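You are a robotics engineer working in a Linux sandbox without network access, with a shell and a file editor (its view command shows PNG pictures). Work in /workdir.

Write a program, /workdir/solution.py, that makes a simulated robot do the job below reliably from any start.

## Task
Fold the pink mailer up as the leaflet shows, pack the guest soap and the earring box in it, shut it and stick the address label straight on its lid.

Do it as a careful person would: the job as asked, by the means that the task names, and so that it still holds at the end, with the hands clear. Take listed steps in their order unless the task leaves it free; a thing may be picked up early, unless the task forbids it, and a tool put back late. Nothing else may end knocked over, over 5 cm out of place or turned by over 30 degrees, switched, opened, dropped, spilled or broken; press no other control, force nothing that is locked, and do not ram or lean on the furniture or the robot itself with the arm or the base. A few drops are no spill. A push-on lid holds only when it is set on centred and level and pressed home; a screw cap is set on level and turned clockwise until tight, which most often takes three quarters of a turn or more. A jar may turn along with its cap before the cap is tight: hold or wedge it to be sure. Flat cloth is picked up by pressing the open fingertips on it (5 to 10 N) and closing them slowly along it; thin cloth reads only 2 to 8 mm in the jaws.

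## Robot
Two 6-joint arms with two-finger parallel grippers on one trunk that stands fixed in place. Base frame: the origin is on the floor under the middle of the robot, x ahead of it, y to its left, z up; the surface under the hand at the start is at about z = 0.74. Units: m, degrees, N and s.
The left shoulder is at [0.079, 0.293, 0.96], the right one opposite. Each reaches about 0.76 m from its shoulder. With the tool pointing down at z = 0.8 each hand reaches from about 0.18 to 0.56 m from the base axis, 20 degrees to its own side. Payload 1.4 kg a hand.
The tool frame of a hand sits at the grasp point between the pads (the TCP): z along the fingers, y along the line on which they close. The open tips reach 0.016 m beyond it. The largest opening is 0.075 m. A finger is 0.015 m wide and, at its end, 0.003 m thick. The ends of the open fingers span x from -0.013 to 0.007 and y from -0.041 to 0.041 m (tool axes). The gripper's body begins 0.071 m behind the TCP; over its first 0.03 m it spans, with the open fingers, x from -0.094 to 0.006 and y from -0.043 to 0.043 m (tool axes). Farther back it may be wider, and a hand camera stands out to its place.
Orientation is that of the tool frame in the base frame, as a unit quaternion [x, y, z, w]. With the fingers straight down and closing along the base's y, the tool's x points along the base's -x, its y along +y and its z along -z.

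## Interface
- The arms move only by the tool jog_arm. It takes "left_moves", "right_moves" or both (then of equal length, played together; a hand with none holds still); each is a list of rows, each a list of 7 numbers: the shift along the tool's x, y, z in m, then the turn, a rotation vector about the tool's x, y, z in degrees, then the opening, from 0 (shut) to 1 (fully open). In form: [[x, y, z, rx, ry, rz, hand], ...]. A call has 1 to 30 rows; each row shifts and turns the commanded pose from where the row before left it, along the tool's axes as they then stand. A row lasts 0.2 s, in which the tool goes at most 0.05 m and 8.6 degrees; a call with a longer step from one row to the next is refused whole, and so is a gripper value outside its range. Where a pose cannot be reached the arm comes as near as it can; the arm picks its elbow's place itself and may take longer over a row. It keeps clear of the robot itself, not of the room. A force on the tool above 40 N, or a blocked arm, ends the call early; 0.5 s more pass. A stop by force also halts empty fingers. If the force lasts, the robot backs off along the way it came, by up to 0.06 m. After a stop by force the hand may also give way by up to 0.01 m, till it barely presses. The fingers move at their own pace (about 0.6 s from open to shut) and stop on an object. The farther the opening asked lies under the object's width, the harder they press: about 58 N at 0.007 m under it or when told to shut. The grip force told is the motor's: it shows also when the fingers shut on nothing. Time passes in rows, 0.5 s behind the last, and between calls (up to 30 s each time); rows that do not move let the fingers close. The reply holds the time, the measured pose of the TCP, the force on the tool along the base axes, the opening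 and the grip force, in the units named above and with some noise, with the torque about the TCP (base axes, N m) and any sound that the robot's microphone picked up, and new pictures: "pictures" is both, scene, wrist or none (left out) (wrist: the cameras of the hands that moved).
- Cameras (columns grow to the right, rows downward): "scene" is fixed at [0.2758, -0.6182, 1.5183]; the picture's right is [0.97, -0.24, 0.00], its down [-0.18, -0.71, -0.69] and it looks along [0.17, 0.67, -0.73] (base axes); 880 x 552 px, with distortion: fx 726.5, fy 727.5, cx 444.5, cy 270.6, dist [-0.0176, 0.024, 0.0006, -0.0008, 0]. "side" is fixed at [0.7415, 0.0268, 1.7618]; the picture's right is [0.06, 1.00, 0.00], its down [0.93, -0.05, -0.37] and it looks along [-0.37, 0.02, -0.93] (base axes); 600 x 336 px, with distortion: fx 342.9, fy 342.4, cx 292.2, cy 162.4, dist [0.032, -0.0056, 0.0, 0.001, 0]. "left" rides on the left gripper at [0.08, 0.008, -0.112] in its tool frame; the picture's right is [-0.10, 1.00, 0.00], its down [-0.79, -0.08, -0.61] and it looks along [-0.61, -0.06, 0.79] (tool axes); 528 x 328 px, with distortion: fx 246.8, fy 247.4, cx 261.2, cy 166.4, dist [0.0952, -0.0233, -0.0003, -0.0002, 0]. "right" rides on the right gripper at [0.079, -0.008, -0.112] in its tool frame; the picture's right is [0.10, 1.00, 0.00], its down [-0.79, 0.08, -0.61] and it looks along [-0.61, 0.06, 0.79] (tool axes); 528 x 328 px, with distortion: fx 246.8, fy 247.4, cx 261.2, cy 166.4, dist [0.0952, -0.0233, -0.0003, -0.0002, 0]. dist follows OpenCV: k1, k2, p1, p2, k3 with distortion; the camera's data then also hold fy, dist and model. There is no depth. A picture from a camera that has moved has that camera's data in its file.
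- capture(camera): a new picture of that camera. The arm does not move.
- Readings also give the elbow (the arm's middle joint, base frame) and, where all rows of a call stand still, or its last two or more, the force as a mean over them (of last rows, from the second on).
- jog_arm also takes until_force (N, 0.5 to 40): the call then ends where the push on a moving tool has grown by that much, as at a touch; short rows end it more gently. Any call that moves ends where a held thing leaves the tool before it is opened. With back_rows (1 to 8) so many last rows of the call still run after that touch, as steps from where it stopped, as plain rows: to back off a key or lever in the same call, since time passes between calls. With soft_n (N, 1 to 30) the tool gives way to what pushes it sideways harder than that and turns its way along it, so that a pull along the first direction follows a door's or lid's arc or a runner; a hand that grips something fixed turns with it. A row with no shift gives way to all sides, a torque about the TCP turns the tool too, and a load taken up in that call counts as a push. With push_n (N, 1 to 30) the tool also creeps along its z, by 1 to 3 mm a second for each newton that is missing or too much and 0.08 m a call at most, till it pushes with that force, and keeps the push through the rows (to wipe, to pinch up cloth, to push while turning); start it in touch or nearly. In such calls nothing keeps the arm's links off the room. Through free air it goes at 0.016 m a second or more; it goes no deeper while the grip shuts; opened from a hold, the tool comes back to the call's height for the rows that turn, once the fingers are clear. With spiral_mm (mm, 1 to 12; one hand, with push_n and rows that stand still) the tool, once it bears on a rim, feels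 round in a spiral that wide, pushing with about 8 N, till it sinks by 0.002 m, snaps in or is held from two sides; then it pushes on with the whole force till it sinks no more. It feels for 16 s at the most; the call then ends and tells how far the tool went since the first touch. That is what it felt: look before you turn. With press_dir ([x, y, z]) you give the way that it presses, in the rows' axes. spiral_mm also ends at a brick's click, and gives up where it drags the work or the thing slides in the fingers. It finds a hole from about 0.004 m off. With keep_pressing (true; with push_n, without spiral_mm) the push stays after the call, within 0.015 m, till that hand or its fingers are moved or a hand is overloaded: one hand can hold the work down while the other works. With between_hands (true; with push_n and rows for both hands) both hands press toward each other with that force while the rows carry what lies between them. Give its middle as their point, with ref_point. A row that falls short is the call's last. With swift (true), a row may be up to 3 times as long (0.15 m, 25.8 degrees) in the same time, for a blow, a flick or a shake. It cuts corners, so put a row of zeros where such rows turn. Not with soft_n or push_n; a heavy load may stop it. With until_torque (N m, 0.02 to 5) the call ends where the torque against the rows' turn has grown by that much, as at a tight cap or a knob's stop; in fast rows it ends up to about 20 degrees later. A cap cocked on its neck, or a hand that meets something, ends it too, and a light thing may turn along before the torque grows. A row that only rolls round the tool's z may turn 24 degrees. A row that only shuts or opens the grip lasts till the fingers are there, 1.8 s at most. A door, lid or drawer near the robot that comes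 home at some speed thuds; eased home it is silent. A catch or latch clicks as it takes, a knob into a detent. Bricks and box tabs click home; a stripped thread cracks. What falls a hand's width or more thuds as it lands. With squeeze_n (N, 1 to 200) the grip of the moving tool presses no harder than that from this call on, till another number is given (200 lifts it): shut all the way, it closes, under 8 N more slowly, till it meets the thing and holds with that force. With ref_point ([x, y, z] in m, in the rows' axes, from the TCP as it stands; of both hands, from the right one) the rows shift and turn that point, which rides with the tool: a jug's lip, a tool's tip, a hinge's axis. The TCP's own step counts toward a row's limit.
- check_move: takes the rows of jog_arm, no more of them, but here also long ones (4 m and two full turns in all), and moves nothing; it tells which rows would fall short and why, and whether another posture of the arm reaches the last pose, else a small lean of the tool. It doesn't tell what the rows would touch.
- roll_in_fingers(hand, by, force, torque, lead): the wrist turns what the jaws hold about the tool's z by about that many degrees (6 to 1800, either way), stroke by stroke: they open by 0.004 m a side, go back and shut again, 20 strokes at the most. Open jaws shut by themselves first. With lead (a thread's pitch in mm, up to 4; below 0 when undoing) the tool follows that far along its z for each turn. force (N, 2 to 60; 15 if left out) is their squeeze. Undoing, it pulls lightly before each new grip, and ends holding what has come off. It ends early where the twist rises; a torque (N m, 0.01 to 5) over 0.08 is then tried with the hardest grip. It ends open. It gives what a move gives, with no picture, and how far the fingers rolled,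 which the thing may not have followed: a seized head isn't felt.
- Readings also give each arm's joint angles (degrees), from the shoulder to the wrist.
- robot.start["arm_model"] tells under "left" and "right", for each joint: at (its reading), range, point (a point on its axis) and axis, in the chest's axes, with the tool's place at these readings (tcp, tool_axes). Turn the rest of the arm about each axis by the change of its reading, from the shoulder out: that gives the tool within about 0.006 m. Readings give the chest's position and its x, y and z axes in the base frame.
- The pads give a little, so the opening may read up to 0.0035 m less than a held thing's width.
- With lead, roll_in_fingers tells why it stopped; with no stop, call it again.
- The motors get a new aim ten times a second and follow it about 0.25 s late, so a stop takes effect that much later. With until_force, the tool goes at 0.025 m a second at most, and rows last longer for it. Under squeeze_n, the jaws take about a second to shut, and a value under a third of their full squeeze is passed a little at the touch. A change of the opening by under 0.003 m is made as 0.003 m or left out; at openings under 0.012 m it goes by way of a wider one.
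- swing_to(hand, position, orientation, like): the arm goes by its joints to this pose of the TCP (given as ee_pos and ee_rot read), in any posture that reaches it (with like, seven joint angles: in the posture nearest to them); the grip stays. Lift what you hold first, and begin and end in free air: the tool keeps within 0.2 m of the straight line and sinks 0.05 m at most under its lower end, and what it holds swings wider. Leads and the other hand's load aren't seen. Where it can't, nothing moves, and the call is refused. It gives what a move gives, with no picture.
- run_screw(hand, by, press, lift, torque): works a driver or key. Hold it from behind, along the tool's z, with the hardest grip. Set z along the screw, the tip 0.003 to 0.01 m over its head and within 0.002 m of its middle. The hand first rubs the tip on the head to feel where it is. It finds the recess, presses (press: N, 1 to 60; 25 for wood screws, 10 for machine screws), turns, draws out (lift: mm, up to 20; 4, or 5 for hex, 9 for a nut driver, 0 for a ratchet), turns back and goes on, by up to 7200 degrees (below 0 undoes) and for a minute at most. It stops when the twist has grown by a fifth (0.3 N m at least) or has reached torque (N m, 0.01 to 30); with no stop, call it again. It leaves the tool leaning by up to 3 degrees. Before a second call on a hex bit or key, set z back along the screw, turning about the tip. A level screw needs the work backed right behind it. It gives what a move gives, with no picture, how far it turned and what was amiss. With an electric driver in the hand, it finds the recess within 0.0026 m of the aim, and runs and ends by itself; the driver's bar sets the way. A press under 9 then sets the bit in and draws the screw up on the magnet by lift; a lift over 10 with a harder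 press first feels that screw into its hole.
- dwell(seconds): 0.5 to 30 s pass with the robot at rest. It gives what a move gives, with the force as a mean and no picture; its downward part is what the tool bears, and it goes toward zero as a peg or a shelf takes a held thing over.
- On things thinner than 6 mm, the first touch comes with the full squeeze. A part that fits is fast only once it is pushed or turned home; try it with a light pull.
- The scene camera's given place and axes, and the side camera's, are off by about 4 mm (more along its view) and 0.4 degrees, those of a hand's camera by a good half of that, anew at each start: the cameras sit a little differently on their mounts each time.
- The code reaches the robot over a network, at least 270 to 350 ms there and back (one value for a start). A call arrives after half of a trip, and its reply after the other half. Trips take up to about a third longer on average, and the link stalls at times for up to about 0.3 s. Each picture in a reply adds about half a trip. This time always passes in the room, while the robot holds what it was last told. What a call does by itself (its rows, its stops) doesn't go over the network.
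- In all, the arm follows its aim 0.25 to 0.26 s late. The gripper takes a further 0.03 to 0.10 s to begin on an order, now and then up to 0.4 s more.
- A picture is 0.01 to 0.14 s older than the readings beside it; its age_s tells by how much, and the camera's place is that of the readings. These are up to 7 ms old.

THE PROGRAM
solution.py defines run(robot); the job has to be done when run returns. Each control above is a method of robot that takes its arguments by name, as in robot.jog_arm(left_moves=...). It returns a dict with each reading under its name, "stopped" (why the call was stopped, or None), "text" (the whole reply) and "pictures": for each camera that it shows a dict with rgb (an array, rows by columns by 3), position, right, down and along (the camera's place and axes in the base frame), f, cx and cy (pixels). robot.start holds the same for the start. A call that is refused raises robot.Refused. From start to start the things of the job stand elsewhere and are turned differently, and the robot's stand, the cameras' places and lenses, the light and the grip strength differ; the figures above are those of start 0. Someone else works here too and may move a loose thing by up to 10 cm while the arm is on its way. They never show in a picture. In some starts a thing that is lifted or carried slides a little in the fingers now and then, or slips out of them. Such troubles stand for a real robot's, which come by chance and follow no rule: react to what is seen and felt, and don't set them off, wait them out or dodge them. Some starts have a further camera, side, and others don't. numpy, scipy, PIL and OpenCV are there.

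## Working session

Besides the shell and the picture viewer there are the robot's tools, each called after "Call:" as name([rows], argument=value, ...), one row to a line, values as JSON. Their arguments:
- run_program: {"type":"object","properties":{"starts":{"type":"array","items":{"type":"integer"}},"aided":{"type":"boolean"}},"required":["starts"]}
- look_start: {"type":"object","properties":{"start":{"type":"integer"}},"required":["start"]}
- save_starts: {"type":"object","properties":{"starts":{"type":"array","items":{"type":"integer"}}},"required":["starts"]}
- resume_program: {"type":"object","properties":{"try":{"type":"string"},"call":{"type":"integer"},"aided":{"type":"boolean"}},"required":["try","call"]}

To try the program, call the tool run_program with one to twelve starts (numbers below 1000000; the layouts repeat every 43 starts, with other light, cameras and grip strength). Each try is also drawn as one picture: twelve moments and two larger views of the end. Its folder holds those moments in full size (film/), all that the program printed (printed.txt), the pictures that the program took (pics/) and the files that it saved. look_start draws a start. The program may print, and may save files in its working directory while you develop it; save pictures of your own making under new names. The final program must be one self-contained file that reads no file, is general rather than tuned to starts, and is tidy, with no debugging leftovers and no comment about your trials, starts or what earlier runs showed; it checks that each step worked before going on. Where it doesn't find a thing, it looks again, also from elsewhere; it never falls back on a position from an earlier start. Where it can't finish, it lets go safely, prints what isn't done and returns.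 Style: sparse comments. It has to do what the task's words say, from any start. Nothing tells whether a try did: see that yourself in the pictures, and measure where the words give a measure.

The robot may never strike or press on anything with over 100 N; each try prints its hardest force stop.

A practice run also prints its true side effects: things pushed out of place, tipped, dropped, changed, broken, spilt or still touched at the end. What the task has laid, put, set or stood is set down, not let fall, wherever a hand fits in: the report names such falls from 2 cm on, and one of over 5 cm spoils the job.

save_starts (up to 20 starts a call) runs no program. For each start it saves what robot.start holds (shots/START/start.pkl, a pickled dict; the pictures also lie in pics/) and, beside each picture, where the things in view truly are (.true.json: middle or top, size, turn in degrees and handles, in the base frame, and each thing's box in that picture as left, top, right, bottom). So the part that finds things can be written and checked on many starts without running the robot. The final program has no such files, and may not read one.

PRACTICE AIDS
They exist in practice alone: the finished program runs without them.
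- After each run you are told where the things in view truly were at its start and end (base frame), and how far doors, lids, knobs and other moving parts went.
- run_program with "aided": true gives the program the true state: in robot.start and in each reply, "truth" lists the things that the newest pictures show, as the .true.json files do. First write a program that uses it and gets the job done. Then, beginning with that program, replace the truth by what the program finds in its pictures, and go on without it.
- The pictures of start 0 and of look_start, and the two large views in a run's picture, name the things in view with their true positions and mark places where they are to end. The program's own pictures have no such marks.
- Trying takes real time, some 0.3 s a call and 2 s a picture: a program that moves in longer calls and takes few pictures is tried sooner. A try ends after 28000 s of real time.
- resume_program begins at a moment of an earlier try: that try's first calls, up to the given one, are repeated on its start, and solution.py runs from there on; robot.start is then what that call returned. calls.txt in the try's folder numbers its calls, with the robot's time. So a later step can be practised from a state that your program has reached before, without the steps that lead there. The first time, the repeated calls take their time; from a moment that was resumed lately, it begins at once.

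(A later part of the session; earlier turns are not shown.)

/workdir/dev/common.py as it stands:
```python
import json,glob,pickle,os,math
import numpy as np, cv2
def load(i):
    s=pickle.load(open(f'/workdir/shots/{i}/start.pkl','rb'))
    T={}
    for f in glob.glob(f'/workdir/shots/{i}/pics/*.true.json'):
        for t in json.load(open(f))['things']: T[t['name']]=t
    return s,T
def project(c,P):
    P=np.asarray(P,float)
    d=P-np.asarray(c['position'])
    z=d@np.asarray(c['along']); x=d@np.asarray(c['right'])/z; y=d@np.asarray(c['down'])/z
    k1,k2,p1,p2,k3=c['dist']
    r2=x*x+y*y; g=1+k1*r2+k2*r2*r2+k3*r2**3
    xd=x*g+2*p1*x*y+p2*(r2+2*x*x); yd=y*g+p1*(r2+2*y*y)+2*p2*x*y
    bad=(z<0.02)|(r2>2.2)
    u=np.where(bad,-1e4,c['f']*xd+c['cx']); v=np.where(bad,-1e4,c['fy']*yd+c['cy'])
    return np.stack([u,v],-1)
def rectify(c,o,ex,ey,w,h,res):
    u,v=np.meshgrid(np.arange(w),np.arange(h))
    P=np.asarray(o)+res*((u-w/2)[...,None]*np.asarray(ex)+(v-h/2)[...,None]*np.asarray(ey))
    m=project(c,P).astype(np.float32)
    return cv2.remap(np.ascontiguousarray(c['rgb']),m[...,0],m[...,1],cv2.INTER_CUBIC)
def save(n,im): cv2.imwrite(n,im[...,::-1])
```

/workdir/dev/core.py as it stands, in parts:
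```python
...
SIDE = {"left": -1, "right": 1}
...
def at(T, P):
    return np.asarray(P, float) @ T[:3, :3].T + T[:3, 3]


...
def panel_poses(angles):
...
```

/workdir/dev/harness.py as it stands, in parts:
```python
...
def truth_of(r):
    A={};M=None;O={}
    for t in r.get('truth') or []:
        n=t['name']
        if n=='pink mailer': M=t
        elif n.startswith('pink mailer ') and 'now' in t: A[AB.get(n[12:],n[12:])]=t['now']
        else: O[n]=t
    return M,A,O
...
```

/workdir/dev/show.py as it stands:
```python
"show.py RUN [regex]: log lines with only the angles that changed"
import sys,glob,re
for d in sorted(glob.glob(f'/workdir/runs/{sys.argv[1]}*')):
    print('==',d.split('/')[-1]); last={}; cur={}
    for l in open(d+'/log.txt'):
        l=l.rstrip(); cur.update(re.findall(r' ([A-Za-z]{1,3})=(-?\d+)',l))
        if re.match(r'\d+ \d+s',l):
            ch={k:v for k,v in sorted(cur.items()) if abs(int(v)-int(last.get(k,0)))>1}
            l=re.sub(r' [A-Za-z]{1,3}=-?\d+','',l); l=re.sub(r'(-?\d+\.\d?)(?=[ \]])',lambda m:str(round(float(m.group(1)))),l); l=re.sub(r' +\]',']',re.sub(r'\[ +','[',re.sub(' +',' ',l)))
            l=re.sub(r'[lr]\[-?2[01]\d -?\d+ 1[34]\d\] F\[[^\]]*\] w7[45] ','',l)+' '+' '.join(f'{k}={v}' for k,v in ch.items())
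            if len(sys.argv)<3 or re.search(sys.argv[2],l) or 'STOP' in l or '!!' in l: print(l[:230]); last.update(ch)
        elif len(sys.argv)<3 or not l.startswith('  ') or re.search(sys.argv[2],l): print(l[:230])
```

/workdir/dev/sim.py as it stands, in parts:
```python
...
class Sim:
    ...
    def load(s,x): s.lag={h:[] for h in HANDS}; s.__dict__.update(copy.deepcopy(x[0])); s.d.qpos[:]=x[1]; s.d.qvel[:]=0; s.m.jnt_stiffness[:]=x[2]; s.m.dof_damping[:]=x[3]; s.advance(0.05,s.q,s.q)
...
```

```bash
cd /workdir && sed -n 330,623p dev/core.py; cat dev/harness.py
```

```text
        return (np.linalg.norm(beyond, axis=1) - (38, 36, 33, 20, 24, 24)).min()

    def hull(self, q):
        """Balls (centres, radii) that cover the hand and the forearm."""
        T, points, _ = self.chain(q)
        hand = np.array([(-1, 0, 12, 6), (-12, 0, -20, 18), (-18, 0, -55, 28), (-55, 0, -60, 24), (88, 0, -124, 20),
                         (40, 0, -124, 10), (-43, 0, -120, 33), *((x, y, -93, 24) for x in (-16, -72) for y in (-24, 24))])
        links = [a + s * (b - a) for a, b in zip(points[2:], points[3:]) for s in (0.25, 0.5, 0.75, 1)]
        return np.r_[at(T, hand[:, :3]), links], np.r_[hand[:, 3], [37] * len(links)]

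    def strain(self, q, force, tip):
        """How far the soft joints' aim has to lead for the tool's tip to push with that force."""
        T, points, axes = self.chain(q + self.error)
        return np.degrees(np.cross(axes, at(T, tip) - points) @ force / 1000 / self.STIFFNESS)

    def truly(self, q, reading):
        return self.forward(q + self.error) @ inv(self.forward(q)) @ reading


class Calibration:
    """Finds each arm's joint errors and camera seat from its pictures of the blank and of its own fingers."""

    def __init__(self, arms):
        self.arms = arms
        self.seat = {h: (np.diag([1 / 2.3 ** 2] * 3 + [1 / 0.3 ** 2] * 3), np.zeros(6)) for h in HANDS}
        self.sights, self.places, self.priors = [], [], []

    def new_place(self, M, spread):
        self.places.append(M)
        self.priors.append((M, 1 / np.asarray(spread, float) ** 2))

    def add_fingers(self, hand, view, reading):
        T0 = inv(view.T) @ reading
        T, info, good = view.fit(T0, FINGERS, (9, 5, 3), [2.3] * 3 + [0.3] * 3, fingers=True)
        if good.sum() > 20:
            H, b = self.seat[hand]
            self.seat[hand] = (H + info / 8, b + info / 8 @ offset(T0 @ inv(T)))

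    def add(self, hand, q, given, T, info):
        floor = carried(pose((0, 0, 130)))
        floor = floor @ np.diag([0.6 ** 2] * 3 + [0.2 ** 2] * 3) @ floor.T
        weight = np.linalg.inv(np.linalg.inv(info / 6 + 1e-6 * np.eye(6)) + floor)
        self.sights.append((hand, q, given, T, weight, len(self.places) - 1))

    def solve(self):
        size = 25 + 3 * len(self.places)
        for turn_no in range(4):
            H, b = np.zeros((size, size)), np.zeros(size)
            for k, hand in enumerate(HANDS):
                arm, (seat, pull) = self.arms[hand], self.seat[hand]
                joints, mount = slice(12 * k, 12 * k + 6), slice(12 * k + 6, 12 * k + 12)
                H[joints, joints] = np.diag(1 / vec(1, 2, 2.5, 3, 3, 3) ** 2)
                b[joints] = -H[joints, joints] @ arm.error
                H[mount, mount] = seat
                b[mount] = pull - seat @ offset(arm.mount)
            H[24, 24] = 1 / 1.5 ** 2
            b[24] = (TABLE - self.places[0][2, 3]) * H[24, 24]
            for i, (M, (M0, weight)) in enumerate(zip(self.places, self.priors)):
                place = slice(25 + 3 * i, 28 + 3 * i)
                H[place, place] = np.diag(weight)
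                b[place] = weight * offset(inv(M) @ M0)[[0, 1, 5]]
            self.misfit = []
            for hand, q, given, T, weight, i in self.sights:
                arm, k = self.arms[hand], HANDS.index(hand)
                C = arm.truly(q, given) @ arm.mount
                _, points, axes = arm.chain(q + arm.error)
                local = carried(inv(C))
                J = np.zeros((6, size))
                J[:, 12 * k:12 * k + 6] = local @ np.c_[np.radians(np.cross(points, axes)), axes].T
                J[:, 12 * k + 6:12 * k + 12] = np.eye(6)
                J[:, [25 + 3 * i, 26 + 3 * i, 27 + 3 * i, 24]] = -carried(inv(C) @ self.places[i])[:, [0, 1, 5, 2]]
                e = offset(inv(C) @ self.places[i] @ inv(T))
                self.misfit.append(e @ weight @ e)
                if turn_no > 1:
                    weight = weight / (1 + self.misfit[-1] / 25)
                H += J.T @ weight @ J
                b += J.T @ weight @ e
            x = np.linalg.solve(H, b)
            for k, hand in enumerate(HANDS):
                self.arms[hand].error = self.arms[hand].error + x[12 * k:12 * k + 6]
                self.arms[hand].mount = self.arms[hand].mount @ nudge(x[12 * k + 6:12 * k + 12])
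            for i, (dx, dy, turn) in enumerate(x[25:].reshape(-1, 3)):
                self.places[i] = self.places[i] @ nudge(vec(dx, dy, x[24], 0, 0, turn))
        self.covariance = np.linalg.inv(H)
        return self.places[-1]


def table_grid(centre, half, cell, height):
    x = np.arange(-half, half + cell / 2, cell)
    gx, gy = np.meshgrid(centre[0] + x, centre[1] + x)
    return np.stack([gx, gy, np.full_like(gx, TABLE + height)], -1)


def card_evidence(view, grid):
    """Per cell of the grid: +1 on pink card, -1 on anything else that is lit, 0 where hidden or unseen."""
    red = view.log[..., 0] - view.log[..., 1]
    card = (view.pink > -0.07) & (red > 0.13)
    image = np.where(view.light > view.dark, np.where(card, 1, -1), 0).astype(np.float32)
    return np.nan_to_num(view.from_above(image, grid))


def match_blank(evidence, grid, yaws):
    cell = grid[0, 1, 0] - grid[0, 0, 0]
    half = int(300 / cell)
    padded = np.pad(evidence, half).astype(np.float32)
    best = (-np.inf,)
    for yaw in yaws:
        mask = np.zeros((2 * half + 1,) * 2, np.uint8)
        R = rot((0, 0, yaw))[:2, :2]
        for panel in PANELS.values():
            corners = np.array(panel[3]) @ R.T / cell + half
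            cv2.fillPoly(mask, [np.round(16 * corners).astype(np.int32)], 1, shift=4)
        ring = cv2.dilate(mask, np.ones((int(40 / cell) | 1,) * 2, np.uint8))
        score = cv2.matchTemplate(padded, 2.0 * mask.astype(np.float32) - ring, cv2.TM_CCORR) / ring.sum()
        j, i = np.unravel_index(score.argmax(), score.shape)
        if score[j, i] > best[0]:
            best = (score[j, i], flat_pose(*grid[j, i, :2], yaw))
    return best


# ---------------------------------------------------------------- moving

def facing(point, body):
    """Tool axes with the fingers along point and the gripper's body, opposite its camera, toward body."""
    z = unit(point)
    x = unit(z * (z @ body) - body)
    return np.c_[x, np.cross(z, x), z]


def leaning(*tilts):
    """The fingers' direction: down, tilted by each (direction, angle)."""
    return unit(sum((np.asarray(d) * sin(a) / cos(a) for d, a in tilts), -Z))


def finger_tip(R, side, gap, x=-1.0):
    """The end of the inner face of the finger that lies toward side."""
    return vec(x, np.sign(R[:, 1] @ side) * gap / 2, 16)


def placed(M, p, R, tip=TIP):
    return M @ pose(np.asarray(p, float) - R @ tip, R)


class Rig:
    def __init__(self, robot):
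        self.robot = robot
        self.reply = robot.start
        axes = Rotation.from_matrix(np.array(self.reply["chest axes"]).T).as_matrix()
        chest = pose(1000 * np.array(self.reply["chest position"]), axes)
        self.arms = {h: Arm(self.reply["arm_model"][h], chest) for h in HANDS}
        self.aim = {h: self.reading(h) for h in HANDS}
        self.gap = {h: OPEN for h in HANDS}
        self.adrift = set()

    def reading(self, hand):
        return pose(1000 * np.array(self.reply[hand + "_ee_pos"]),
                    Rotation.from_quat(self.reply[hand + "_ee_rot"]).as_matrix())

    def joints(self, hand):
        return np.array(self.reply[hand + "_joint angles"], float)[Arm.JOINTS]

    def width(self, hand):
        return 1000 * self.reply[hand + "_width"]

    def tool(self, hand):
        return self.arms[hand].truly(self.joints(hand), self.reading(hand))

    def command(self, hand, T, force=(0, 0, 0), tip=TIP):
        arm = self.arms[hand]
        q = arm.joints_for(T, self.joints(hand))
        lead = arm.strain(q, force, tip)
        while abs(lead).max() > 0.5 and arm.room(q + lead) < 3:
            lead *= 0.85
        return arm.forward(q + lead)

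    def reaches(self, hand, *poses, room=5):
        arm = self.arms[hand]
        try:
            return all(arm.room(arm.joints_for(T, margin=3)) >= room for T in poses)
        except Unreachable:
            return False

    def apart(self, left, right):
        """The clearance between the arms with their tools at these poses."""
        (a, ra), (b, rb) = (self.arms[h].hull(self.arms[h].joints_for(T)) for h, T in zip(HANDS, (left, right)))
        return (np.linalg.norm(a[:, None] - b, axis=2) - ra[:, None] - rb).min()

    def eased(self, hand, T, most=40):
        """T, with the fingers leaning away from or toward the shoulder as far as is needed to reach it."""
        tip = at(T, TIP)
        outward = unit((tip - self.arms[hand].points[0]) * (1, 1, 0))
        for lean in sorted(range(-most, most + 1, 4), key=lambda a: abs(a - 1)):
            leant = about(tip, np.cross(outward, Z) * lean) @ T
            if self.reaches(hand, leant):
                return leant
        raise Unreachable("a place is out of reach")

    def play(self, paths, gaps=None, rest=0, pictures="none", **options):
        """Runs rows of commanded poses. Returns False if a held thing left the fingers on the way."""
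        gaps = gaps or {}
        paths = {h: list(paths.get(h) or [self.aim[h]]) for h in HANDS if h in paths or h in gaps}
        count = max(len(p) for p in [*paths.values(), *map(np.atleast_1d, gaps.values())]) + rest
        pad = lambda items: list(items) + [items[-1]] * (count - len(items))
        paths = {h: pad(p) for h, p in paths.items()}
        gaps = {h: pad(np.atleast_1d(gaps.get(h, self.gap[h]))) for h in paths}
        done, kept = 0, True
        while done < count:
            part, rows = {}, {}
            for h, path in paths.items():
                part[h] = [self.aim[h]]
                for T in path[done:done + 30]:
                    d = offset(inv(part[h][-1]) @ T)
                    share = min(1, 49 / (np.linalg.norm(d[:3]) + 1e-9), 8.5 / (np.linalg.norm(d[3:]) + 1e-9))
                    part[h].append(part[h][-1] @ nudge(share * d))
                steps = [offset(inv(a) @ b) / (1000, 1000, 1000, 1, 1, 1) for a, b in zip(part[h], part[h][1:])]
                rows[h + "_moves"] = [[*map(float, s), float(np.clip(g / OPEN, 0, 1))]
                                      for s, g in zip(steps, gaps[h][done:])]
            row = min(count - done, 30)
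            self.reply = self.robot.jog_arm(**rows, pictures=pictures if done + row == count else "none", **options)
            why = self.reply["stopped"] or "".join(str(v) for k, v in self.reply.items() if "out of reach" in k)
            named = re.search(r"row (\d+)", why)
            row = min(row, int(named.group(1))) if named else row
            done += row
            for h in paths:
                self.gap[h] = gaps[h][done - 1]
                self.aim[h] = self.reading(h) if why else part[h][row]
            if why:
                self.adrift |= set(HANDS)
                kept = False
                if "left the tool" not in why:
                    raise Blocked(why)
        return kept

    def settle(self):
        """After a stop the commanded pose is known only roughly; a swing in free air sets it anew."""
        for hand in sorted(self.adrift):
            T = self.aim[hand]
            try:
                self.reply = self.robot.swing_to(
                    hand=hand, position=list(T[:3, 3] / 1000), like=list(self.reply[hand + "_joint angles"]),
                    orientation=list(Rotation.from_matrix(T[:3, :3]).as_quat()))
            except self.robot.Refused:
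                continue
            self.adrift.discard(hand)

    def line(self, hand, commands, step=35.0, turn=8.0, start=None):
        path, last = [], self.aim[hand] if start is None else start
        for T in commands:
            d = offset(inv(last) @ T)
            n = max(1, int(np.ceil(max(np.linalg.norm(d[:3]) / step, np.linalg.norm(d[3:]) / turn) - 1e-6)))
            path += [blend(last, T, (i + 1) / n) for i in range(n)]
            last = T
        return path

    def route(self, hand, poses, step=35.0, turn=8.0, start=None):
        return self.line(hand, [self.command(hand, T) for T in poses], step, turn, start)

    def move(self, hand, poses, gap=None, step=35.0, **options):
        return self.play({hand: self.route(hand, poses, step)}, None if gap is None else {hand: gap}, **options)

    def swing(self, hand, T, start=None):
        """Rows to T on which the tool goes straight and the wrist rolls the way that its range allows."""
        arm = self.arms[hand]
        start = self.aim[hand] if start is None else start
        a, b = arm.solve(start, self.joints(hand)), arm.joints_for(T)
        end = arm.forward(b)
        for n in range(1, 80):
            d = offset(inv(start) @ end)
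            if n < max(np.linalg.norm(d[:3]) / 45, np.linalg.norm(d[3:]) / 8.3):
                continue
            path = [start] + [arm.forward(a + (b - a) * (i + 1) / n) for i in range(n)]
            for i, P in enumerate(path[1:]):
                P[2, 3] = max(P[2, 3], start[2, 3] + (end[2, 3] - start[2, 3]) * (i + 1) / n - 3)
            steps = np.array([offset(inv(p) @ q) for p, q in zip(path, path[1:])])
            if np.linalg.norm(steps[:, :3], axis=1).max() < 48 and np.linalg.norm(steps[:, 3:], axis=1).max() < 8.5:
                return path[1:]
        raise Unreachable("no way to a pose")

    def rise(self, hand, height, step=30.0):
        lack = height - at(self.tool(hand), TIP)[2]
        return self.route(hand, [self.eased(hand, pose(Z * lack) @ self.tool(hand))], step) if lack > 8 else []

    def cross(self, hand, T, height, step=30.0, start=None):
        """Rows across at a clear height and down to T."""
        above = self.eased(hand, pose(Z * max(0, height - at(T, TIP)[2])) @ T)
        path = self.swing(hand, above, start)
        return path if np.allclose(above, T) else path + self.route(hand, [T], step, start=path[-1])

    def view(self, camera):
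        picture = self.reply.get("pictures", {}).get(camera)
        return View(picture if picture is not None else self.robot.capture(camera=camera)["pictures"][camera])

    def camera(self, hand, view):
        return self.arms[hand].truly(self.joints(hand), view.T) @ self.arms[hand].mount
"dev only: logging proxy, offline stand-in, clearance model"
import sys,os,time,pickle,glob,traceback; sys.path.insert(0,'/workdir/dev')
from core import *
import common
np.set_printoptions(suppress=True,precision=1,linewidth=220)
AB={'front wall':'front','back wall':'back','lid':'lid','tuck flap':'tuck'}
for h in HANDS:
    for a,b in (('front ear','front ear'),('back ear','back ear'),('lid wing','wing'),('outer wall','wall'),('wall top','top'),('inner wall','inner')): AB[f'{h} {a}']=f'{h} {b}'
short=lambda n:(''.join(w[0] for w in n.split()).upper()+('g' if 'wing' in n else '')) if ' ' in n else n[0].upper()
def startno():
    m=re.search(r'start(\d+)',os.getcwd()); return int(m.group(1)) if m else 20
def truth_of(r):
    A={};M=None;O={}
    for t in r.get('truth') or []:
        n=t['name']
        if n=='pink mailer': M=t
        elif n.startswith('pink mailer ') and 'now' in t: A[AB.get(n[12:],n[12:])]=t['now']
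        else: O[n]=t
    return M,A,O
def capsules(arm,q,gap):
    T,P,ax=arm.chain(q); C=[]; g=gap/2
    t=lambda *p:at(T,p)
    for s in (1,-1):
        C+=[('tip',t(-1,s*(g+2),12),t(-8,s*(g+4),-12),4),('finger',t(-8,s*(g+5),-15),t(-15,s*(g+10),-62),13),('finger',t(-18,s*(g+4),-15),t(-62,s*(g+8),-66),10)]
        C+=[('body',t(-16,s*24,-93),t(-72,s*24,-93),24)]
    C+=[('cam',t(80,0,-112),t(88,0,-124),20),('stalk',t(0,0,-125),t(80,0,-122),8),('motor',t(-43,0,-115),P[5],33),('j5',P[5],P[4],36),('j4',P[4],P[3],38),('fore',P[3],P[2],36),('upper',P[2],P[1],40)]
    return C
def segd(a,b,c,d):
    s=np.linspace(0,1,12)[:,None]; P=a+(b-a)*s; e=d-c; u=np.clip((P-c)@e/(e@e+1e-9),0,1); return np.linalg.norm(P-c-u[:,None]*e,axis=1).min()
def clearance(arms,q,gap):
    L,R=[capsules(arms[h],q[h],gap[h]) for h in HANDS]
    A,B=[np.array([[c[1],c[2]] for c in C]) for C in (L,R)]; ra,rb=[np.array([c[3] for c in C]) for C in (L,R)]
    P=A[:,None,:1]+(A[:,None,1:]-A[:,None,:1])*np.linspace(0,1,12)[:,None]; c=B[None,:,:1]; e=B[None,:,1:]-c
    u=np.clip(((P-c)*e).sum(-1,keepdims=True)/((e*e).sum(-1,keepdims=True)+1e-9),0,1); D=np.linalg.norm(P-c-u*e,axis=-1).min(-1)-ra[:,None]-rb
    i,k=np.unravel_index(D.argmin(),D.shape); best=(round(D[i,k]),L[i][0],R[k][0])
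    for h in HANDS: best=min(best,(round(arms[h].room(q[h]))+25,h,'BASE'))
    return best
class Proxy:
    def __init__(s,robot,n0=0):
        s.rb=robot; s.start=robot.start; s.Refused=robot.Refused; s.n=n0; s.log=[]; s.f=open('log.txt','w'); s.job=None; s.t0=time.time(); s.M=None; s.A={}; s.O=truth_of(robot.start)[2]; s.seen={}; s.last=robot.start; s.states={}
        s.log.append(dict(robot.start,n=n0,tag='start',M=None))
    def say(s,*a): print(*a,file=s.f,flush=True)
    def __getattr__(s,name):
        def call(**k):
            s.snap()
            r=getattr(s.rb,name)(**k); s.n+=1; s.note(name,r,k); return r
        return call
    def snap(s):
        j=s.job
        if j is not None:
            try: s.states[s.n]=pickle.dumps({k:v for k,v in j.__dict__.items() if k not in('robot','reply')})
            except Exception as e: pass
    def note(s,name,r,k):
        st=[f for f in traceback.extract_stack() if not f.filename.endswith('harness.py') and f.name not in('play','move','<module>','run','<lambda>','view','_run_code','_run_module_code','run_path','_run_module_as_main')]
        tag=f'{st[-1].name}:{st[-1].lineno}' if st else ''
        if 'left_ee_pos' in r: s.last=r
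        M,A,O=truth_of(r); s.A.update(A); j=s.job; out=[f"{s.n} {s.last['clock']:.0f}s {tag}"]; Mj=getattr(j,'M',None)
        if j is not None and Mj is not None and name!='capture':
            keep=j.reply; j.reply=s.last
            for h in HANDS:
                if h+'_moves' in k or name!='jog_arm':
                    out.append(f"{h[0]}{at(inv(Mj)@j.tool(h),TIP)} F{np.round(Mj[:3,:3].T@np.array(s.last[h+'_contact_force'])).astype(int)} w{j.width(h):.1f}")
            j.reply=keep
        if M is not None and Mj is not None:
            d=inv(Mj)@flat_pose(1000*M['centre'][0],1000*M['centre'][1],M['yaw']); out.append(f"M({d[0,3]:.0f},{d[1,3]:.0f},{yaw_of(d):.0f}"+(f",t{M['tilt']})" if M['tilt'] else ')'))
        s.O.update(O)
        for n,t in O.items():
            if n in('guest soap','earring box','address label','label feeder') and Mj is not None:
                d=inv(Mj)@getattr(j,'bias',np.eye(4))@pose(1000*np.array(t['centre']),rot(Z*t['yaw'])); w=f"{n.split()[-1]}({d[0,3]:.0f},{d[1,3]:.0f},{d[2,3]:.0f},{yaw_of(d):.0f},t{t['tilt']})"
                key=(tuple(np.round(t['centre'],3)),round(t['yaw']),t['tilt'])
                if s.seen.setdefault(n,key)!=key: out.append(w); s.seen[n]=key
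        out.append(' '.join(f"{short(n)}={v:.0f}" for n,v in sorted(A.items())))
        if r.get('stopped'): out.append('STOP '+r['stopped'][11:75])
        for key,v in r.items():
            if 'reach' in key or 'heard' in key or 'sound' in key or 'hits' in key or 'microphone' in key: out.append(f'!! {key[:22]}: {str(v)[:150]}')
        s.say(*out); s.log.append(dict({**s.last,'pictures':{}},**r,n=s.n,tag=tag,M=Mj,wall=time.time()-s.t0,kw=k,A=dict(s.A)))
    def close(s):
        s.snap(); s.say('wall',round(time.time()-s.t0)); pickle.dump(s.log,open('log.pkl','wb')); pickle.dump(s.states,open('states.pkl','wb'))
def runjob(robot,cls,script,resume=None):
    p=Proxy(robot,resume[1] if resume else 0)
    if resume:
        j=cls.__new__(cls); j.__dict__.update(pickle.loads(pickle.load(open(f'/workdir/runs/{resume[0]}/states.pkl','rb'))[resume[1]])); j.robot=p; j.reply=robot.start
        if 'left_ee_pos' not in j.reply: j.reply=p.last=[e for e in pickle.load(open(f'/workdir/runs/{resume[0]}/log.pkl','rb')) if e['n']==resume[1]][0]
    else: j=cls(p)
    p.job=j
    if isinstance(robot,Fake): cls.sight=lambda *a,**k:None
    try: script(j)
    except Exception:
        p.say(traceback.format_exc()[-900:])
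        if isinstance(robot,Fake): traceback.print_exc()
    p.close()
class Fake:
    "arms follow the rows exactly; reports reach and arm-arm clearance"
    class Refused(Exception): pass
    worst=(999,); warn=32
    def __init__(s,start,resume=None):
        st,T=common.load(start%43); s.start=dict(st); s.pics=st['pictures']; rig=Rig(s); s.arms=rig.arms; s.T=dict(rig.aim); s.n=0
        if resume:
            s.start=dict([e for e in pickle.load(open(f'/workdir/runs/{resume[0]}/log.pkl','rb')) if e['n']==resume[1]][0]); s.n=resume[1]
            S=pickle.loads(pickle.load(open(f'/workdir/runs/{resume[0]}/states.pkl','rb'))[resume[1]]); s.T=dict(S['aim']); s.arms=S['arms']
        s.r={k:v for k,v in s.start.items() if k.startswith(HANDS) and 'reach' not in k}; s.r.update(clock=0,pictures={},stopped=None); s.trace=[]
    def jog_arm(s,**k):
        r=dict(s.r); s.n+=1; n=max(len(k.get(h+'_moves',[])) for h in HANDS); q={h:np.array(r[h+'_joint angles'])[Arm.JOINTS] for h in HANDS}; worst=(999,); assert 0<n<=30
        for i in range(n):
            for h in HANDS:
                if h+'_moves' not in k: continue
                row=np.array(k[h+'_moves'][i]); assert np.linalg.norm(row[:3])<=0.05 and (np.linalg.norm(row[3:6])<=8.6),row
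                s.T[h]=s.T[h]@nudge(row[:6]*[1000,1000,1000,1,1,1]); r[h+'_width']=row[6]*0.075
                try: q[h]=s.arms[h].joints_for(s.T[h],q[h],-0.3) if not s.arms[h].error.any() else s.arms[h].solve(s.T[h],q[h])
                except Unreachable: print('SHORT',s.n,i,h,q[h])
            gap={h:r[h+'_width']*1000 for h in HANDS}; worst=min(worst,clearance(s.arms,q,gap)+(i,)); s.trace.append((s.n,dict(q),gap))
        s.worst=min(s.worst,worst)
        if worst[0]<s.warn: print('call',s.n,'clearance',worst)
        for h in HANDS: r[h+'_joint angles']=np.insert(q[h],2,0); r[h+'_ee_pos']=s.T[h][:3,3]/1000; r[h+'_ee_rot']=Rotation.from_matrix(s.T[h][:3,:3]).as_quat()
        r['clock']+=0.2*n+0.9; s.r=r; return r
    def capture(s,camera): return {'pictures':{camera:s.pics.get(camera,s.pics['scene'])}}
    def dwell(s,seconds): return s.r
    def swing_to(s,**k): return s.r
def true_M(j):
    M,_,_=truth_of(j.reply)
    return None if M is None else flat_pose(1000*M['centre'][0],1000*M['centre'][1],M['yaw'])
class Aided:
    "locate() from the truth, shifted as the calibration saw it"
    def lock(j):
        T=true_M(j); j.bias=np.eye(4) if T is None else j.M@inv(T)
    def locate(j,*a,**k):
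        if true_M(j) is not None: j.M=j.bias@true_M(j)
        j.angles={**{n:0 for n in PANELS},**j.robot.A}
    def lifted(j,name):
        A=j.robot.A; return sum(A.get(n,0) for n in ([name] if 'inner' not in name else [name[:-5]+x for x in('inner','top','wall')]))>12
```

```bash
cd /workdir && python dev/show.py 043_start13 'fold_front|let_up' | head -40; python dev/show.py 043_start4 'fold_front:' | head -12
```

```text
== 043_start13
22 60s let_up:234 l[-46 74 4] F[0 1 18] w0 r[104 79 76] F[-1 3 -1] w25 M(7,-16,-2) RBE=92
29 82s let_up:234 l[-105 76 72] F[1 0 -2] w25 r[51 78 5] F[0 -1 21] w0 M(7,-15,-2) LBE=92
38 114s fold_front:273 r[26 86 8] F[1 4 17] w0 M(7,-16,-2,t24) B=24 RBE=89
39 118s fold_front:278 l[-35 -69 28] F[-1 0 3] w75 M(7,-19,-2,t16) B=16 LW=2 RW=2
40 122s fold_front:281 r[32 20 5] F[2 1 26] w0 M(-2,-5,-4) B=19
41 125s fold_front:287 l[-36 -3 61] F[-1 -4 1] w30 r[44 10 4] F[2 1 22] w0 M(8,-15,-2) 
TROUBLE fold_front the front wall did not come up ['fold_front:290']
44 134s fold_front:273 r[25 88 8] F[5 -4 17] w0 M(8,-15,-2,t20) LW=0
45 138s fold_front:278 l[-34 -69 28] F[0 -1 1] w75 M(8,-16,-2,t16) B=16 LW=2
46 142s fold_front:281 r[34 17 5] F[3 -2 27] w0 M(-1,-4,-8) B=19 LW=0
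47 145s fold_front:287 l[-37 -1 62] F[0 -1 1] w30 r[46 7 4] F[4 2 21] w0 M(10,-14,-2) 
TROUBLE fold_front the front wall did not come up ['fold_front:290']
50 154s fold_front:273 l[-198 -74 140] F[0 2 0] w75 r[26 87 8] F[4 -1 17] w0 M(10,-11,-2,t20) 
51 158s fold_front:278 l[-35 -68 28] F[-1 -1 2] w75 M(10,-15,-2,t15) B=16 LW=2
52 162s fold_front:281 r[32 20 4] F[4 -1 27] w0 M(2,-6,-6) B=19
53 165s fold_front:287 l[-38 -2 61] F[0 0 2] w30 r[41 12 4] F[3 2 22] w0 M(11,-13,-2) 
TROUBLE fold_front the front wall did not come up ['fold_front:290']
END gave up fold_front
wall 1037
== 043_start4
33 104s fold_front:273 r[23 85 5] F[1 -1 13] w0 M(-1,-5,-1,t23) B=23 LBE=92 RBE=90
34 108s fold_front:278 l[-36 -67 28] F[-1 0 2] w75 M(-1,-7,-1,t15) B=15
35 112s fold_front:281 r[29 21 5] F[3 -2 25] w0 M(6,-15,2,t8) B=17 F=13 LW=2 RW=2
36 115s fold_front:287 l[-39 -16 56] F[-2 -8 2] w30 r[24 31 3] F[2 1 21] w0 M(-3,1,-5) F=106
37 117s fold_front:293 l[-38 4 30] F[-1 -8 18] w25 r[25 25 1] F[1 2 19] w0 M(-1,-5,-1) F=153 LFE=-46 LW=0 RFE=-46 RW=0
wall 1593
```

```bash
cd /workdir && for s in 18 6 1; do python dev/show.py 043_start$s 'crease_side' | grep -v '^   ' | head -22; done
```

```text
== 043_start18
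52 168s crease_side:302 l[-194 -77 141] F[1 -4 -2] w75 r[28 83 1] F[-2 4 10] w0 M(-12,-3,2,t23) B=23 F=77 LBE=92 LFE=93 RBE=91 RFE=93
53 172s crease_side:305 l[-208 -23 19] F[-4 4 -2] w0 M(-12,-3,2,t23) LW=3
54 176s crease_side:307 r[26 20 2] F[2 -2 10] w0 M(-10,-5,1) LI=5 LT=5 LW=10
55 178s crease_side:312 l[-117 -24 110] F[-2 5 -2] w0 M(-12,-2,2) LI=7 LT=8 LW=72
56 180s crease_side:313 l[-207 -21 103] F[3 -5 1] w0 M(-12,-2,2) LI=1 LT=1
TROUBLE crease_side a pose is out of reach ['crease_side:301', '<lambda>:300', 'pin:178', 'arrive:38']
TROUBLE crease_side a pose is out of reach ['crease_side:301', '<lambda>:300', 'pin:178', 'arrive:38']
TROUBLE crease_side a pose is out of reach ['crease_side:301', '<lambda>:300', 'pin:178', 'arrive:38']
END gave up crease_side
wall 982
== 043_start6
55 181s crease_side:302 r[29 83 5] F[-3 5 14] w0 M(-8,-3,1,t19) B=19 F=79 LBE=92 LFE=89 RBE=91 RFE=93
56 185s crease_side:305 l[-212 -25 15] F[-6 0 -2] w0 M(-8,-3,1,t19) LW=3 RW=2
57 189s crease_side:307 r[29 22 4] F[2 -4 16] w0 M(-2,-3,0) LI=4 LT=5 LW=9
58 191s crease_side:312 l[-116 -24 110] F[0 0 -3] w0 M(-8,-3,1) LI=7 LT=8 LW=74
59 194s crease_side:313 l[-207 -20 102] F[1 -3 0] w0 M(-8,-3,1) LI=1 LT=1
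62 203s crease_side:302 l[-28 83 5] F[-1 -2 14] w0 M(-8,-3,1,t19) LW=34
63 206s crease_side:305 r[233 -29 46] F[0 -1 -1] w0 M(-8,-3,1,t19) STOP row 13 (right hand): the force on the tool passed its limit at 4 
TROUBLE crease_side stopped in row 13 (right hand): the force on the tool passed its limit at 40 N (the readings are from after the stop); the commanded pose is now the measured one ['crease_side:305', 'run:162', 'play:560']
68 218s crease_side:302 l[-28 83 5] F[-2 -6 14] w0 M(-8,-3,1,t19) 
69 222s crease_side:305 r[228 -28 47] F[1 3 6] w0 M(-8,-3,1,t19) STOP row 14 (right hand): the force on the tool passed its limit at 5 
TROUBLE crease_side stopped in row 14 (right hand): the force on the tool passed its limit at 55 N (the readings are from after the stop); the commanded pose is now the measured one ['crease_side:305', 'run:162', 'play:560']
74 233s crease_side:302 l[-28 83 5] F[-2 -5 14] w0 M(-8,-3,1,t19) 
75 237s crease_side:305 r[229 -29 47] F[-2 -4 6] w0 M(-8,-3,1,t19) STOP row 14 (right hand): the force on the tool passed its limit at 4 
TROUBLE crease_side stopped in row 14 (right hand): the force on the tool passed its limit at 47 N (the readings are from after the stop); the commanded pose is now the measured one ['crease_side:305', 'run:162', 'play:560']
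END gave up crease_side
wall 1202
== 043_start1
22 62s fold_back_ear:254 l[-55 76 4] F[-2 -2 7] w0 r[100 63 10] F[4 -3 1] w26 M(-10,3,-5) STOP row 6 (right hand): the force on the tool passed its limit at 40 
TROUBLE fold_back_ear stopped in row 6 (right hand): the force on the tool passed its limit at 40 N (the readings are from after the stop); the commanded pose is now the measured one ['fold_back_ear:254', 'run:162', 'play:560']
65 204s crease_side:302 l[-197 -67 141] F[1 -4 -1] w75 r[27 84 13] F[3 -2 25] w0 M(11,6,-3,t22) B=22 F=77 LBE=92 LFE=81 RBE=90 RFE=96 RW=2
66 208s crease_side:305 l[-212 -25 17] F[-8 1 -2] w0 M(11,7,-3,t22) LI=3 LT=3 LW=4 RW=4
67 212s crease_side:307 r[30 19 10] F[3 -1 28] w0 M(14,1,-7) LI=6 LT=7 LW=12 RW=1
68 214s crease_side:312 l[-116 -26 111] F[-3 4 -1] w0 M(10,7,-3) LFE=85 LW=76
69 216s crease_side:313 l[-207 -24 103] F[3 -3 0] w0 M(10,7,-2) LI=1 LT=1 LW=35
72 225s crease_side:302 l[-27 82 1] F[2 5 8] w0 M(10,7,-3,t23) 
73 229s crease_side:305 r[236 -26 61] F[-1 1 3] w0 M(10,7,-3,t23) !! right hand out of reac: row 13 (row 13: the arm would meet the robot's body; short by 0.012 m and 0 degrees) 
TROUBLE crease_side row 13 (row 13: the arm would meet the robot's body; short by 0.012 m and 0.0 degrees) ['crease_side:305', 'run:162', 'play:560']
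78 241s crease_side:302 l[-27 82 1] F[0 -2 6] w0 M(10,7,-3,t23) 
79 245s crease_side:305 r[237 -27 61] F[0 0 3] w0 M(10,7,-3,t23) !! right hand out of reac: row 13 (row 13: the arm would meet the robot's body; short by 0.012 m and 0 degrees) 
TROUBLE crease_side row 13 (row 13: the arm would meet the robot's body; short by 0.012 m and 0.0 degrees) ['crease_side:305', 'run:162', 'play:560']
84 256s crease_side:302 l[-27 82 1] F[-1 1 5] w0 M(10,7,-3,t23) 
85 260s crease_side:305 r[237 -27 61] F[0 1 3] w0 M(10,7,-3,t23) !! right hand out of reac: row 13 (row 13: the arm would meet the robot's body; short by 0.012 m and 0 degrees) 
TROUBLE crease_side row 13 (row 13: the arm would meet the robot's body; short by 0.012 m and 0.0 degrees) ['crease_side:305', 'run:162', 'play:560']
END gave up crease_side
wall 1404
== 043_start13
TROUBLE fold_front the front wall did not come up ['fold_front:290']
TROUBLE fold_front the front wall did not come up ['fold_front:290']
```

```bash
cd /workdir && cat > /tmp/tab.py <<'E'
import sys,pickle,glob; sys.path.insert(0,'/workdir/dev')
from harness import *
for d in sorted(sum((glob.glob(f'/workdir/runs/{a}') for a in sys.argv[1:]),[])):
    try: L=pickle.load(open(d+'/log.pkl','rb'))
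    except Exception: continue
    first=True
    for e in L:
        M,A,O=truth_of(e)
        for h,s in SIDE.items():
            w,t,i=[A.get(h+' '+k) for k in('wall','top','inner')]
            if None in (w,t,i) or w+t+i<215: continue
            if first: print('==',d.split('/')[-1]); first=False
            T=panel_poses({h+' wall':w,h+' top':t,h+' inner':i})[h+' inner']; p=at(T,(s*(161.1+59.5),0,1.5))
            F=np.array(e[h+'_contact_force']); 
            tip=''
            print(e['n'],e['tag'][:14],h[0],f"W{w:.1f} T{t:.1f} I{i:.1f} end X{s*p[0]:.1f} z{p[2]:.1f} BE{A.get(h+' back ear',0):.0f} FE{A.get(h+' front ear',0):.0f} B{A.get('back',0):.0f} F{A.get('front',0):.0f} w{1000*e[h+'_width']:.1f} g{e[h+'_grasp_force']:.0f} Fz{F[2]:.0f}",e.get('heard','') or '')
E
python /tmp/tab.py '025*' '026*' '027*' '043_start25' '043_start21' | cut -c1-150 | head -90
```

```text
== 025_start13
86 roll_side:334 l W90.3 T98.4 I53.1 end X58.1 z9.0 BE90 FE0 B91 F0 w27.5 g2 Fz2 
87 roll_side:335 l W90.2 T85.6 I78.6 end X70.3 z5.7 BE90 FE0 B91 F0 w17.8 g28 Fz9 
== 025_start18
106 roll_side:334 l W90.1 T90.0 I65.0 end X61.3 z8.5 BE90 FE92 B0 F84 w25.9 g1 Fz1 
107 roll_side:335 l W90.4 T78.3 I89.0 end X73.5 z5.7 BE90 FE92 B0 F84 w16.9 g28 Fz5 
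== 025_start20
55 roll_side:334 l W90.5 T99.6 I49.8 end X56.2 z9.8 BE93 FE0 B90 F0 w25.6 g1 Fz4 
56 roll_side:335 l W89.4 T95.1 I66.4 end X67.7 z5.7 BE91 FE0 B90 F0 w18.1 g28 Fz11 
== 026_start18
106 roll_side:343 l W88.8 T90.4 I62.1 end X59.2 z10.4 BE91 FE90 B89 F83 w35.1 g0 Fz3 
107 roll_side:344 l W90.0 T69.5 I110.5 end X86.9 z5.4 BE90 FE90 B89 F0 w8.4 g53 Fz1 
108 script:13 l W89.7 T69.6 I107.4 end X83.8 z5.5 BE90 FE90 B89 F0 w14.6 g1 Fz-1 
109 script:14 l W89.7 T69.6 I107.4 end X83.8 z5.5 BE90 FE90 B89 F0 w29.8 g1 Fz-4 
110 script:15 l W90.0 T69.2 I110.9 end X87.0 z5.4 BE90 FE90 B89 F84 w8.4 g53 Fz11 
111 let_go:348 l W90.0 T69.3 I110.7 end X86.9 z5.4 BE90 FE90 B86 F84 w8.4 g53 Fz12 
112 let_go:349 l W90.0 T69.3 I110.7 end X86.9 z5.4 BE90 FE90 B84 F84 w8.4 g53 Fz12 
113 script:17 l W90.0 T69.3 I110.7 end X86.9 z5.4 BE90 FE90 B83 F84 w8.4 g53 Fz12 
114 roll_side:336 l W90.0 T69.4 I110.7 end X87.0 z5.4 BE90 FE90 B81 F84 w8.4 g53 Fz12 
115 roll_side:340 l W90.0 T69.3 I110.7 end X86.9 z5.4 BE90 FE90 B0 F84 w8.4 g52 Fz12 
116 roll_side:343 l W90.0 T69.4 I110.7 end X87.0 z5.4 BE90 FE90 B81 F84 w8.4 g53 Fz13 
116 roll_side:343 r W88.5 T78.1 I74.9 end X59.9 z11.8 BE89 FE90 B81 F84 w34.8 g0 Fz3 
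117 roll_side:344 l W90.1 T69.5 I110.6 end X87.0 z5.4 BE90 FE90 B81 F84 w8.4 g53 Fz12 
117 roll_side:344 r W90.1 T68.6 I111.4 end X87.0 z5.5 BE90 FE90 B81 F84 w8.7 g27 Fz-0 
118 let_go:348 l W90.1 T69.5 I110.6 end X87.0 z5.4 BE90 FE90 B0 F84 w8.4 g53 Fz12 
118 let_go:348 r W89.9 T68.1 I111.1 end X86.2 z5.6 BE90 FE90 B0 F84 w14.9 g0 Fz-2 
119 let_go:349 l W90.0 T69.3 I110.8 end X87.0 z5.4 BE90 FE90 B81 F84 w8.4 g53 Fz10 
120 let_go:348 l W89.9 T69.2 I106.9 end X82.9 z5.6 BE90 FE90 B0 F84 w13.0 g1 Fz1 
121 let_go:349 l W88.6 T63.7 I90.2 end X61.3 z12.9 BE89 FE90 B0 F84 w30.4 g1 Fz-2 
122 clear:178 l W88.7 T62.0 I92.1 end X61.6 z12.9 BE89 FE90 B0 F0 w27.7 g1 Fz-4 
123 clear:178 l W88.5 T57.5 I91.7 end X57.5 z16.0 BE89 FE90 B0 F84 w28.5 g2 Fz-3 
== 027_start18
106 roll_side:343 l W88.7 T90.4 I62.3 end X59.4 z10.4 BE92 FE90 B0 F83 w35.2 g0 Fz2 
107 roll_side:344 l W90.0 T68.7 I111.4 end X87.1 z5.5 BE90 FE90 B89 F0 w8.4 g53 Fz1 
108 seat:13 l W90.0 T68.7 I111.3 end X87.0 z5.5 BE90 FE90 B89 F0 w8.8 g23 Fz1 
109 seat:13 l W90.0 T68.7 I111.3 end X87.0 z5.5 BE90 FE90 B89 F0 w9.0 g12 Fz1 
110 seat:16 l W90.0 T68.9 I111.1 end X87.0 z5.4 BE90 FE90 B89 F0 w9.0 g12 Fz8 
111 seat:16 l W89.7 T78.2 I102.1 end X87.0 z4.4 BE90 FE89 B89 F0 w9.2 g13 Fz13 
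112 seat:16 l W89.7 T80.2 I100.2 end X87.0 z4.2 BE90 FE90 B89 F0 w9.3 g10 Fz13 click
113 seat:18 l W89.7 T80.4 I100.1 end X87.1 z4.2 BE89 FE89 B90 F0 w8.6 g53 Fz-0 
114 seat:20 l W89.6 T78.4 I102.0 end X87.1 z4.4 BE89 FE89 B90 F0 w9.5 g53 Fz0 
115 seat:20 l W89.6 T74.7 I104.4 end X85.8 z4.9 BE89 FE89 B0 F88 w13.9 g52 Fz6 
116 seat:20 l W90.0 T78.7 I101.7 end X87.0 z4.3 BE90 FE90 B90 F0 w8.5 g53 Fz2 
117 seat:20 l W90.4 T80.8 I99.6 end X87.0 z4.0 BE90 FE90 B90 F0 w9.2 g53 Fz8 
118 script:25 l W89.7 T80.3 I100.0 end X86.9 z4.2 BE90 FE90 B90 F0 w16.4 g0 Fz-3 
119 script:26 l W89.6 T79.7 I99.5 end X85.8 z4.3 BE90 FE90 B90 F0 w34.4 g0 Fz-2 
== 043_start21
101 roll_side:383 l W88.9 T66.3 I93.9 end X67.1 z9.8 BE91 FE89 B0 F0 w35.7 g1 Fz2 
102 roll_side:384 l W89.9 T66.6 I113.4 end X87.1 z5.7 BE90 FE90 B0 F0 w9.0 g51 Fz-0 
103 lock_side:395 l W90.0 T66.0 I113.3 end X86.4 z5.8 BE90 FE90 B0 F0 w9.9 g12 Fz14 
104 lock_side:395 l W90.2 T63.1 I116.6 end X86.9 z6.1 BE90 FE90 B0 F0 w9.9 g11 Fz14 
105 lock_side:395 l W90.2 T63.5 I116.3 end X87.0 z6.0 BE90 FE90 B0 F0 w9.9 g11 Fz14 
106 lock_side:395 l W90.1 T64.4 I115.4 end X87.0 z5.9 BE90 FE90 B0 F0 w9.9 g11 Fz12 
107 lock_side:398 l W90.1 T66.2 I113.7 end X87.0 z5.7 BE90 FE90 B0 F0 w9.0 g51 Fz18 
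108 let_go:403 l W90.0 T67.9 I112.1 end X87.0 z5.6 BE90 FE90 B86 F80 w8.7 g51 Fz17 
109 walls:34 l W90.0 T68.0 I112.0 end X87.0 z5.5 BE90 FE90 B86 F81 w8.4 g51 Fz16 
110 roll_side:376 l W90.0 T68.1 I111.9 end X87.0 z5.5 BE90 FE90 B86 F81 w8.4 g51 Fz17 
111 roll_side:380 l W90.0 T68.0 I112.0 end X87.0 z5.5 BE90 FE90 B0 F0 w8.4 g51 Fz17 
112 roll_side:383 l W90.0 T67.8 I112.2 end X87.0 z5.6 BE90 FE90 B0 F81 w8.4 g51 Fz15 
112 roll_side:383 r W89.9 T79.5 I72.0 end X58.2 z11.5 BE92 FE93 B0 F81 w35.1 g0 Fz3 
113 roll_side:384 l W90.0 T67.5 I112.5 end X87.0 z5.6 BE90 FE90 B0 F81 w8.4 g51 Fz15 
113 roll_side:384 r W90.0 T68.1 I111.9 end X87.0 z5.5 BE90 FE90 B0 F81 w8.4 g51 Fz1 
114 lock_side:395 l W90.0 T67.3 I112.7 end X87.0 z5.6 BE90 FE90 B0 F81 w8.4 g51 Fz15 
114 lock_side:395 r W90.0 T68.4 I111.6 end X87.0 z5.5 BE90 FE90 B0 F81 w9.0 g11 Fz10 
115 lock_side:395 l W90.0 T67.3 I112.6 end X86.9 z5.6 BE90 FE90 B0 F81 w8.4 g51 Fz15 
115 lock_side:395 r W90.0 T69.8 I110.3 end X87.0 z5.3 BE90 FE90 B0 F81 w9.0 g11 Fz15 
116 lock_side:395 l W90.0 T67.4 I112.6 end X87.0 z5.6 BE90 FE90 B0 F81 w8.4 g51 Fz16 
116 lock_side:395 r W89.9 T70.9 I109.2 end X87.0 z5.2 BE90 FE90 B0 F81 w9.0 g11 Fz16 
117 lock_side:395 l W90.0 T67.4 I112.6 end X87.0 z5.6 BE90 FE90 B0 F81 w8.4 g51 Fz16 
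117 lock_side:395 r W89.9 T71.5 I108.6 end X87.0 z5.2 BE90 FE90 B0 F81 w9.0 g10 Fz14 
118 lock_side:398 l W90.0 T67.5 I112.5 end X87.0 z5.6 BE90 FE90 B0 F81 w8.4 g51 Fz15 
118 lock_side:398 r W89.9 T71.8 I108.4 end X87.1 z5.1 BE90 FE90 B0 F81 w8.4 g52 Fz12 
119 walls:38 l W90.0 T68.1 I111.9 end X87.0 z5.5 BE90 FE90 B0 F81 w8.4 g51 Fz6 
119 walls:38 r W90.4 T71.7 I108.4 end X86.9 z5.1 BE90 FE90 B0 F81 w8.4 g51 Fz2 
120 let_go:403 r W89.9 T70.6 I109.6 end X87.1 z5.3 BE90 FE90 B0 F0 w8.4 g51 Fz3 
121 let_go:403 r W89.2 T60.1 I103.5 end X70.7 z9.1 BE89 FE89 B0 F0 w23.8 g2 Fz-3 
== 043_start25
82 roll_side:383 l W88.9 T65.9 I95.6 end X68.4 z9.3 BE92 FE89 B0 F78 w35.3 g1 Fz3 
83 roll_side:384 l W90.0 T66.3 I113.7 end X87.1 z5.7 BE90 FE90 B91 F0 w8.6 g58 Fz2 
84 lock_side:395 l W90.3 T62.7 I117.0 end X86.9 z6.1 BE90 FE90 B91 F0 w9.0 g13 Fz10 
85 lock_side:395 l W90.3 T62.8 I116.9 end X86.9 z6.1 BE90 FE90 B91 F0 w9.0 g13 Fz14 
86 lock_side:395 l W90.2 T63.4 I116.3 end X86.9 z6.0 BE90 FE90 B91 F0 w9.0 g13 Fz18 
87 lock_side:395 l W90.2 T64.3 I115.5 end X86.9 z5.9 BE90 FE90 B91 F0 w9.0 g13 Fz18 
88 lock_side:398 l W90.1 T66.4 I113.5 end X87.0 z5.7 BE90 FE90 B91 F0 w8.3 g60 Fz19 
89 let_go:403 l W90.1 T66.5 I113.4 end X87.0 z5.7 BE90 FE90 B0 F80 w8.3 g60 Fz20 
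90 walls:34 l W90.1 T66.5 I113.4 end X87.0 z5.7 BE90 FE90 B91 F81 w8.3 g60 Fz18 
91 roll_side:376 l W90.1 T66.6 I113.4 end X87.1 z5.7 BE90 FE90 B91 F81 w8.3 g60 Fz18 
92 roll_side:380 l W90.1 T66.5 I113.4 end X87.0 z5.7 BE90 FE90 B0 F81 w8.3 g60 Fz18 
93 roll_side:383 l W90.1 T66.6 I113.4 end X87.1 z5.7 BE90 FE90 B90 F81 w8.3 g60 Fz18 
93 roll_side:383 r W90.0 T79.4 I71.9 end X58.0 z11.6 BE92 FE93 B90 F81 w34.9 g1 Fz3 
```

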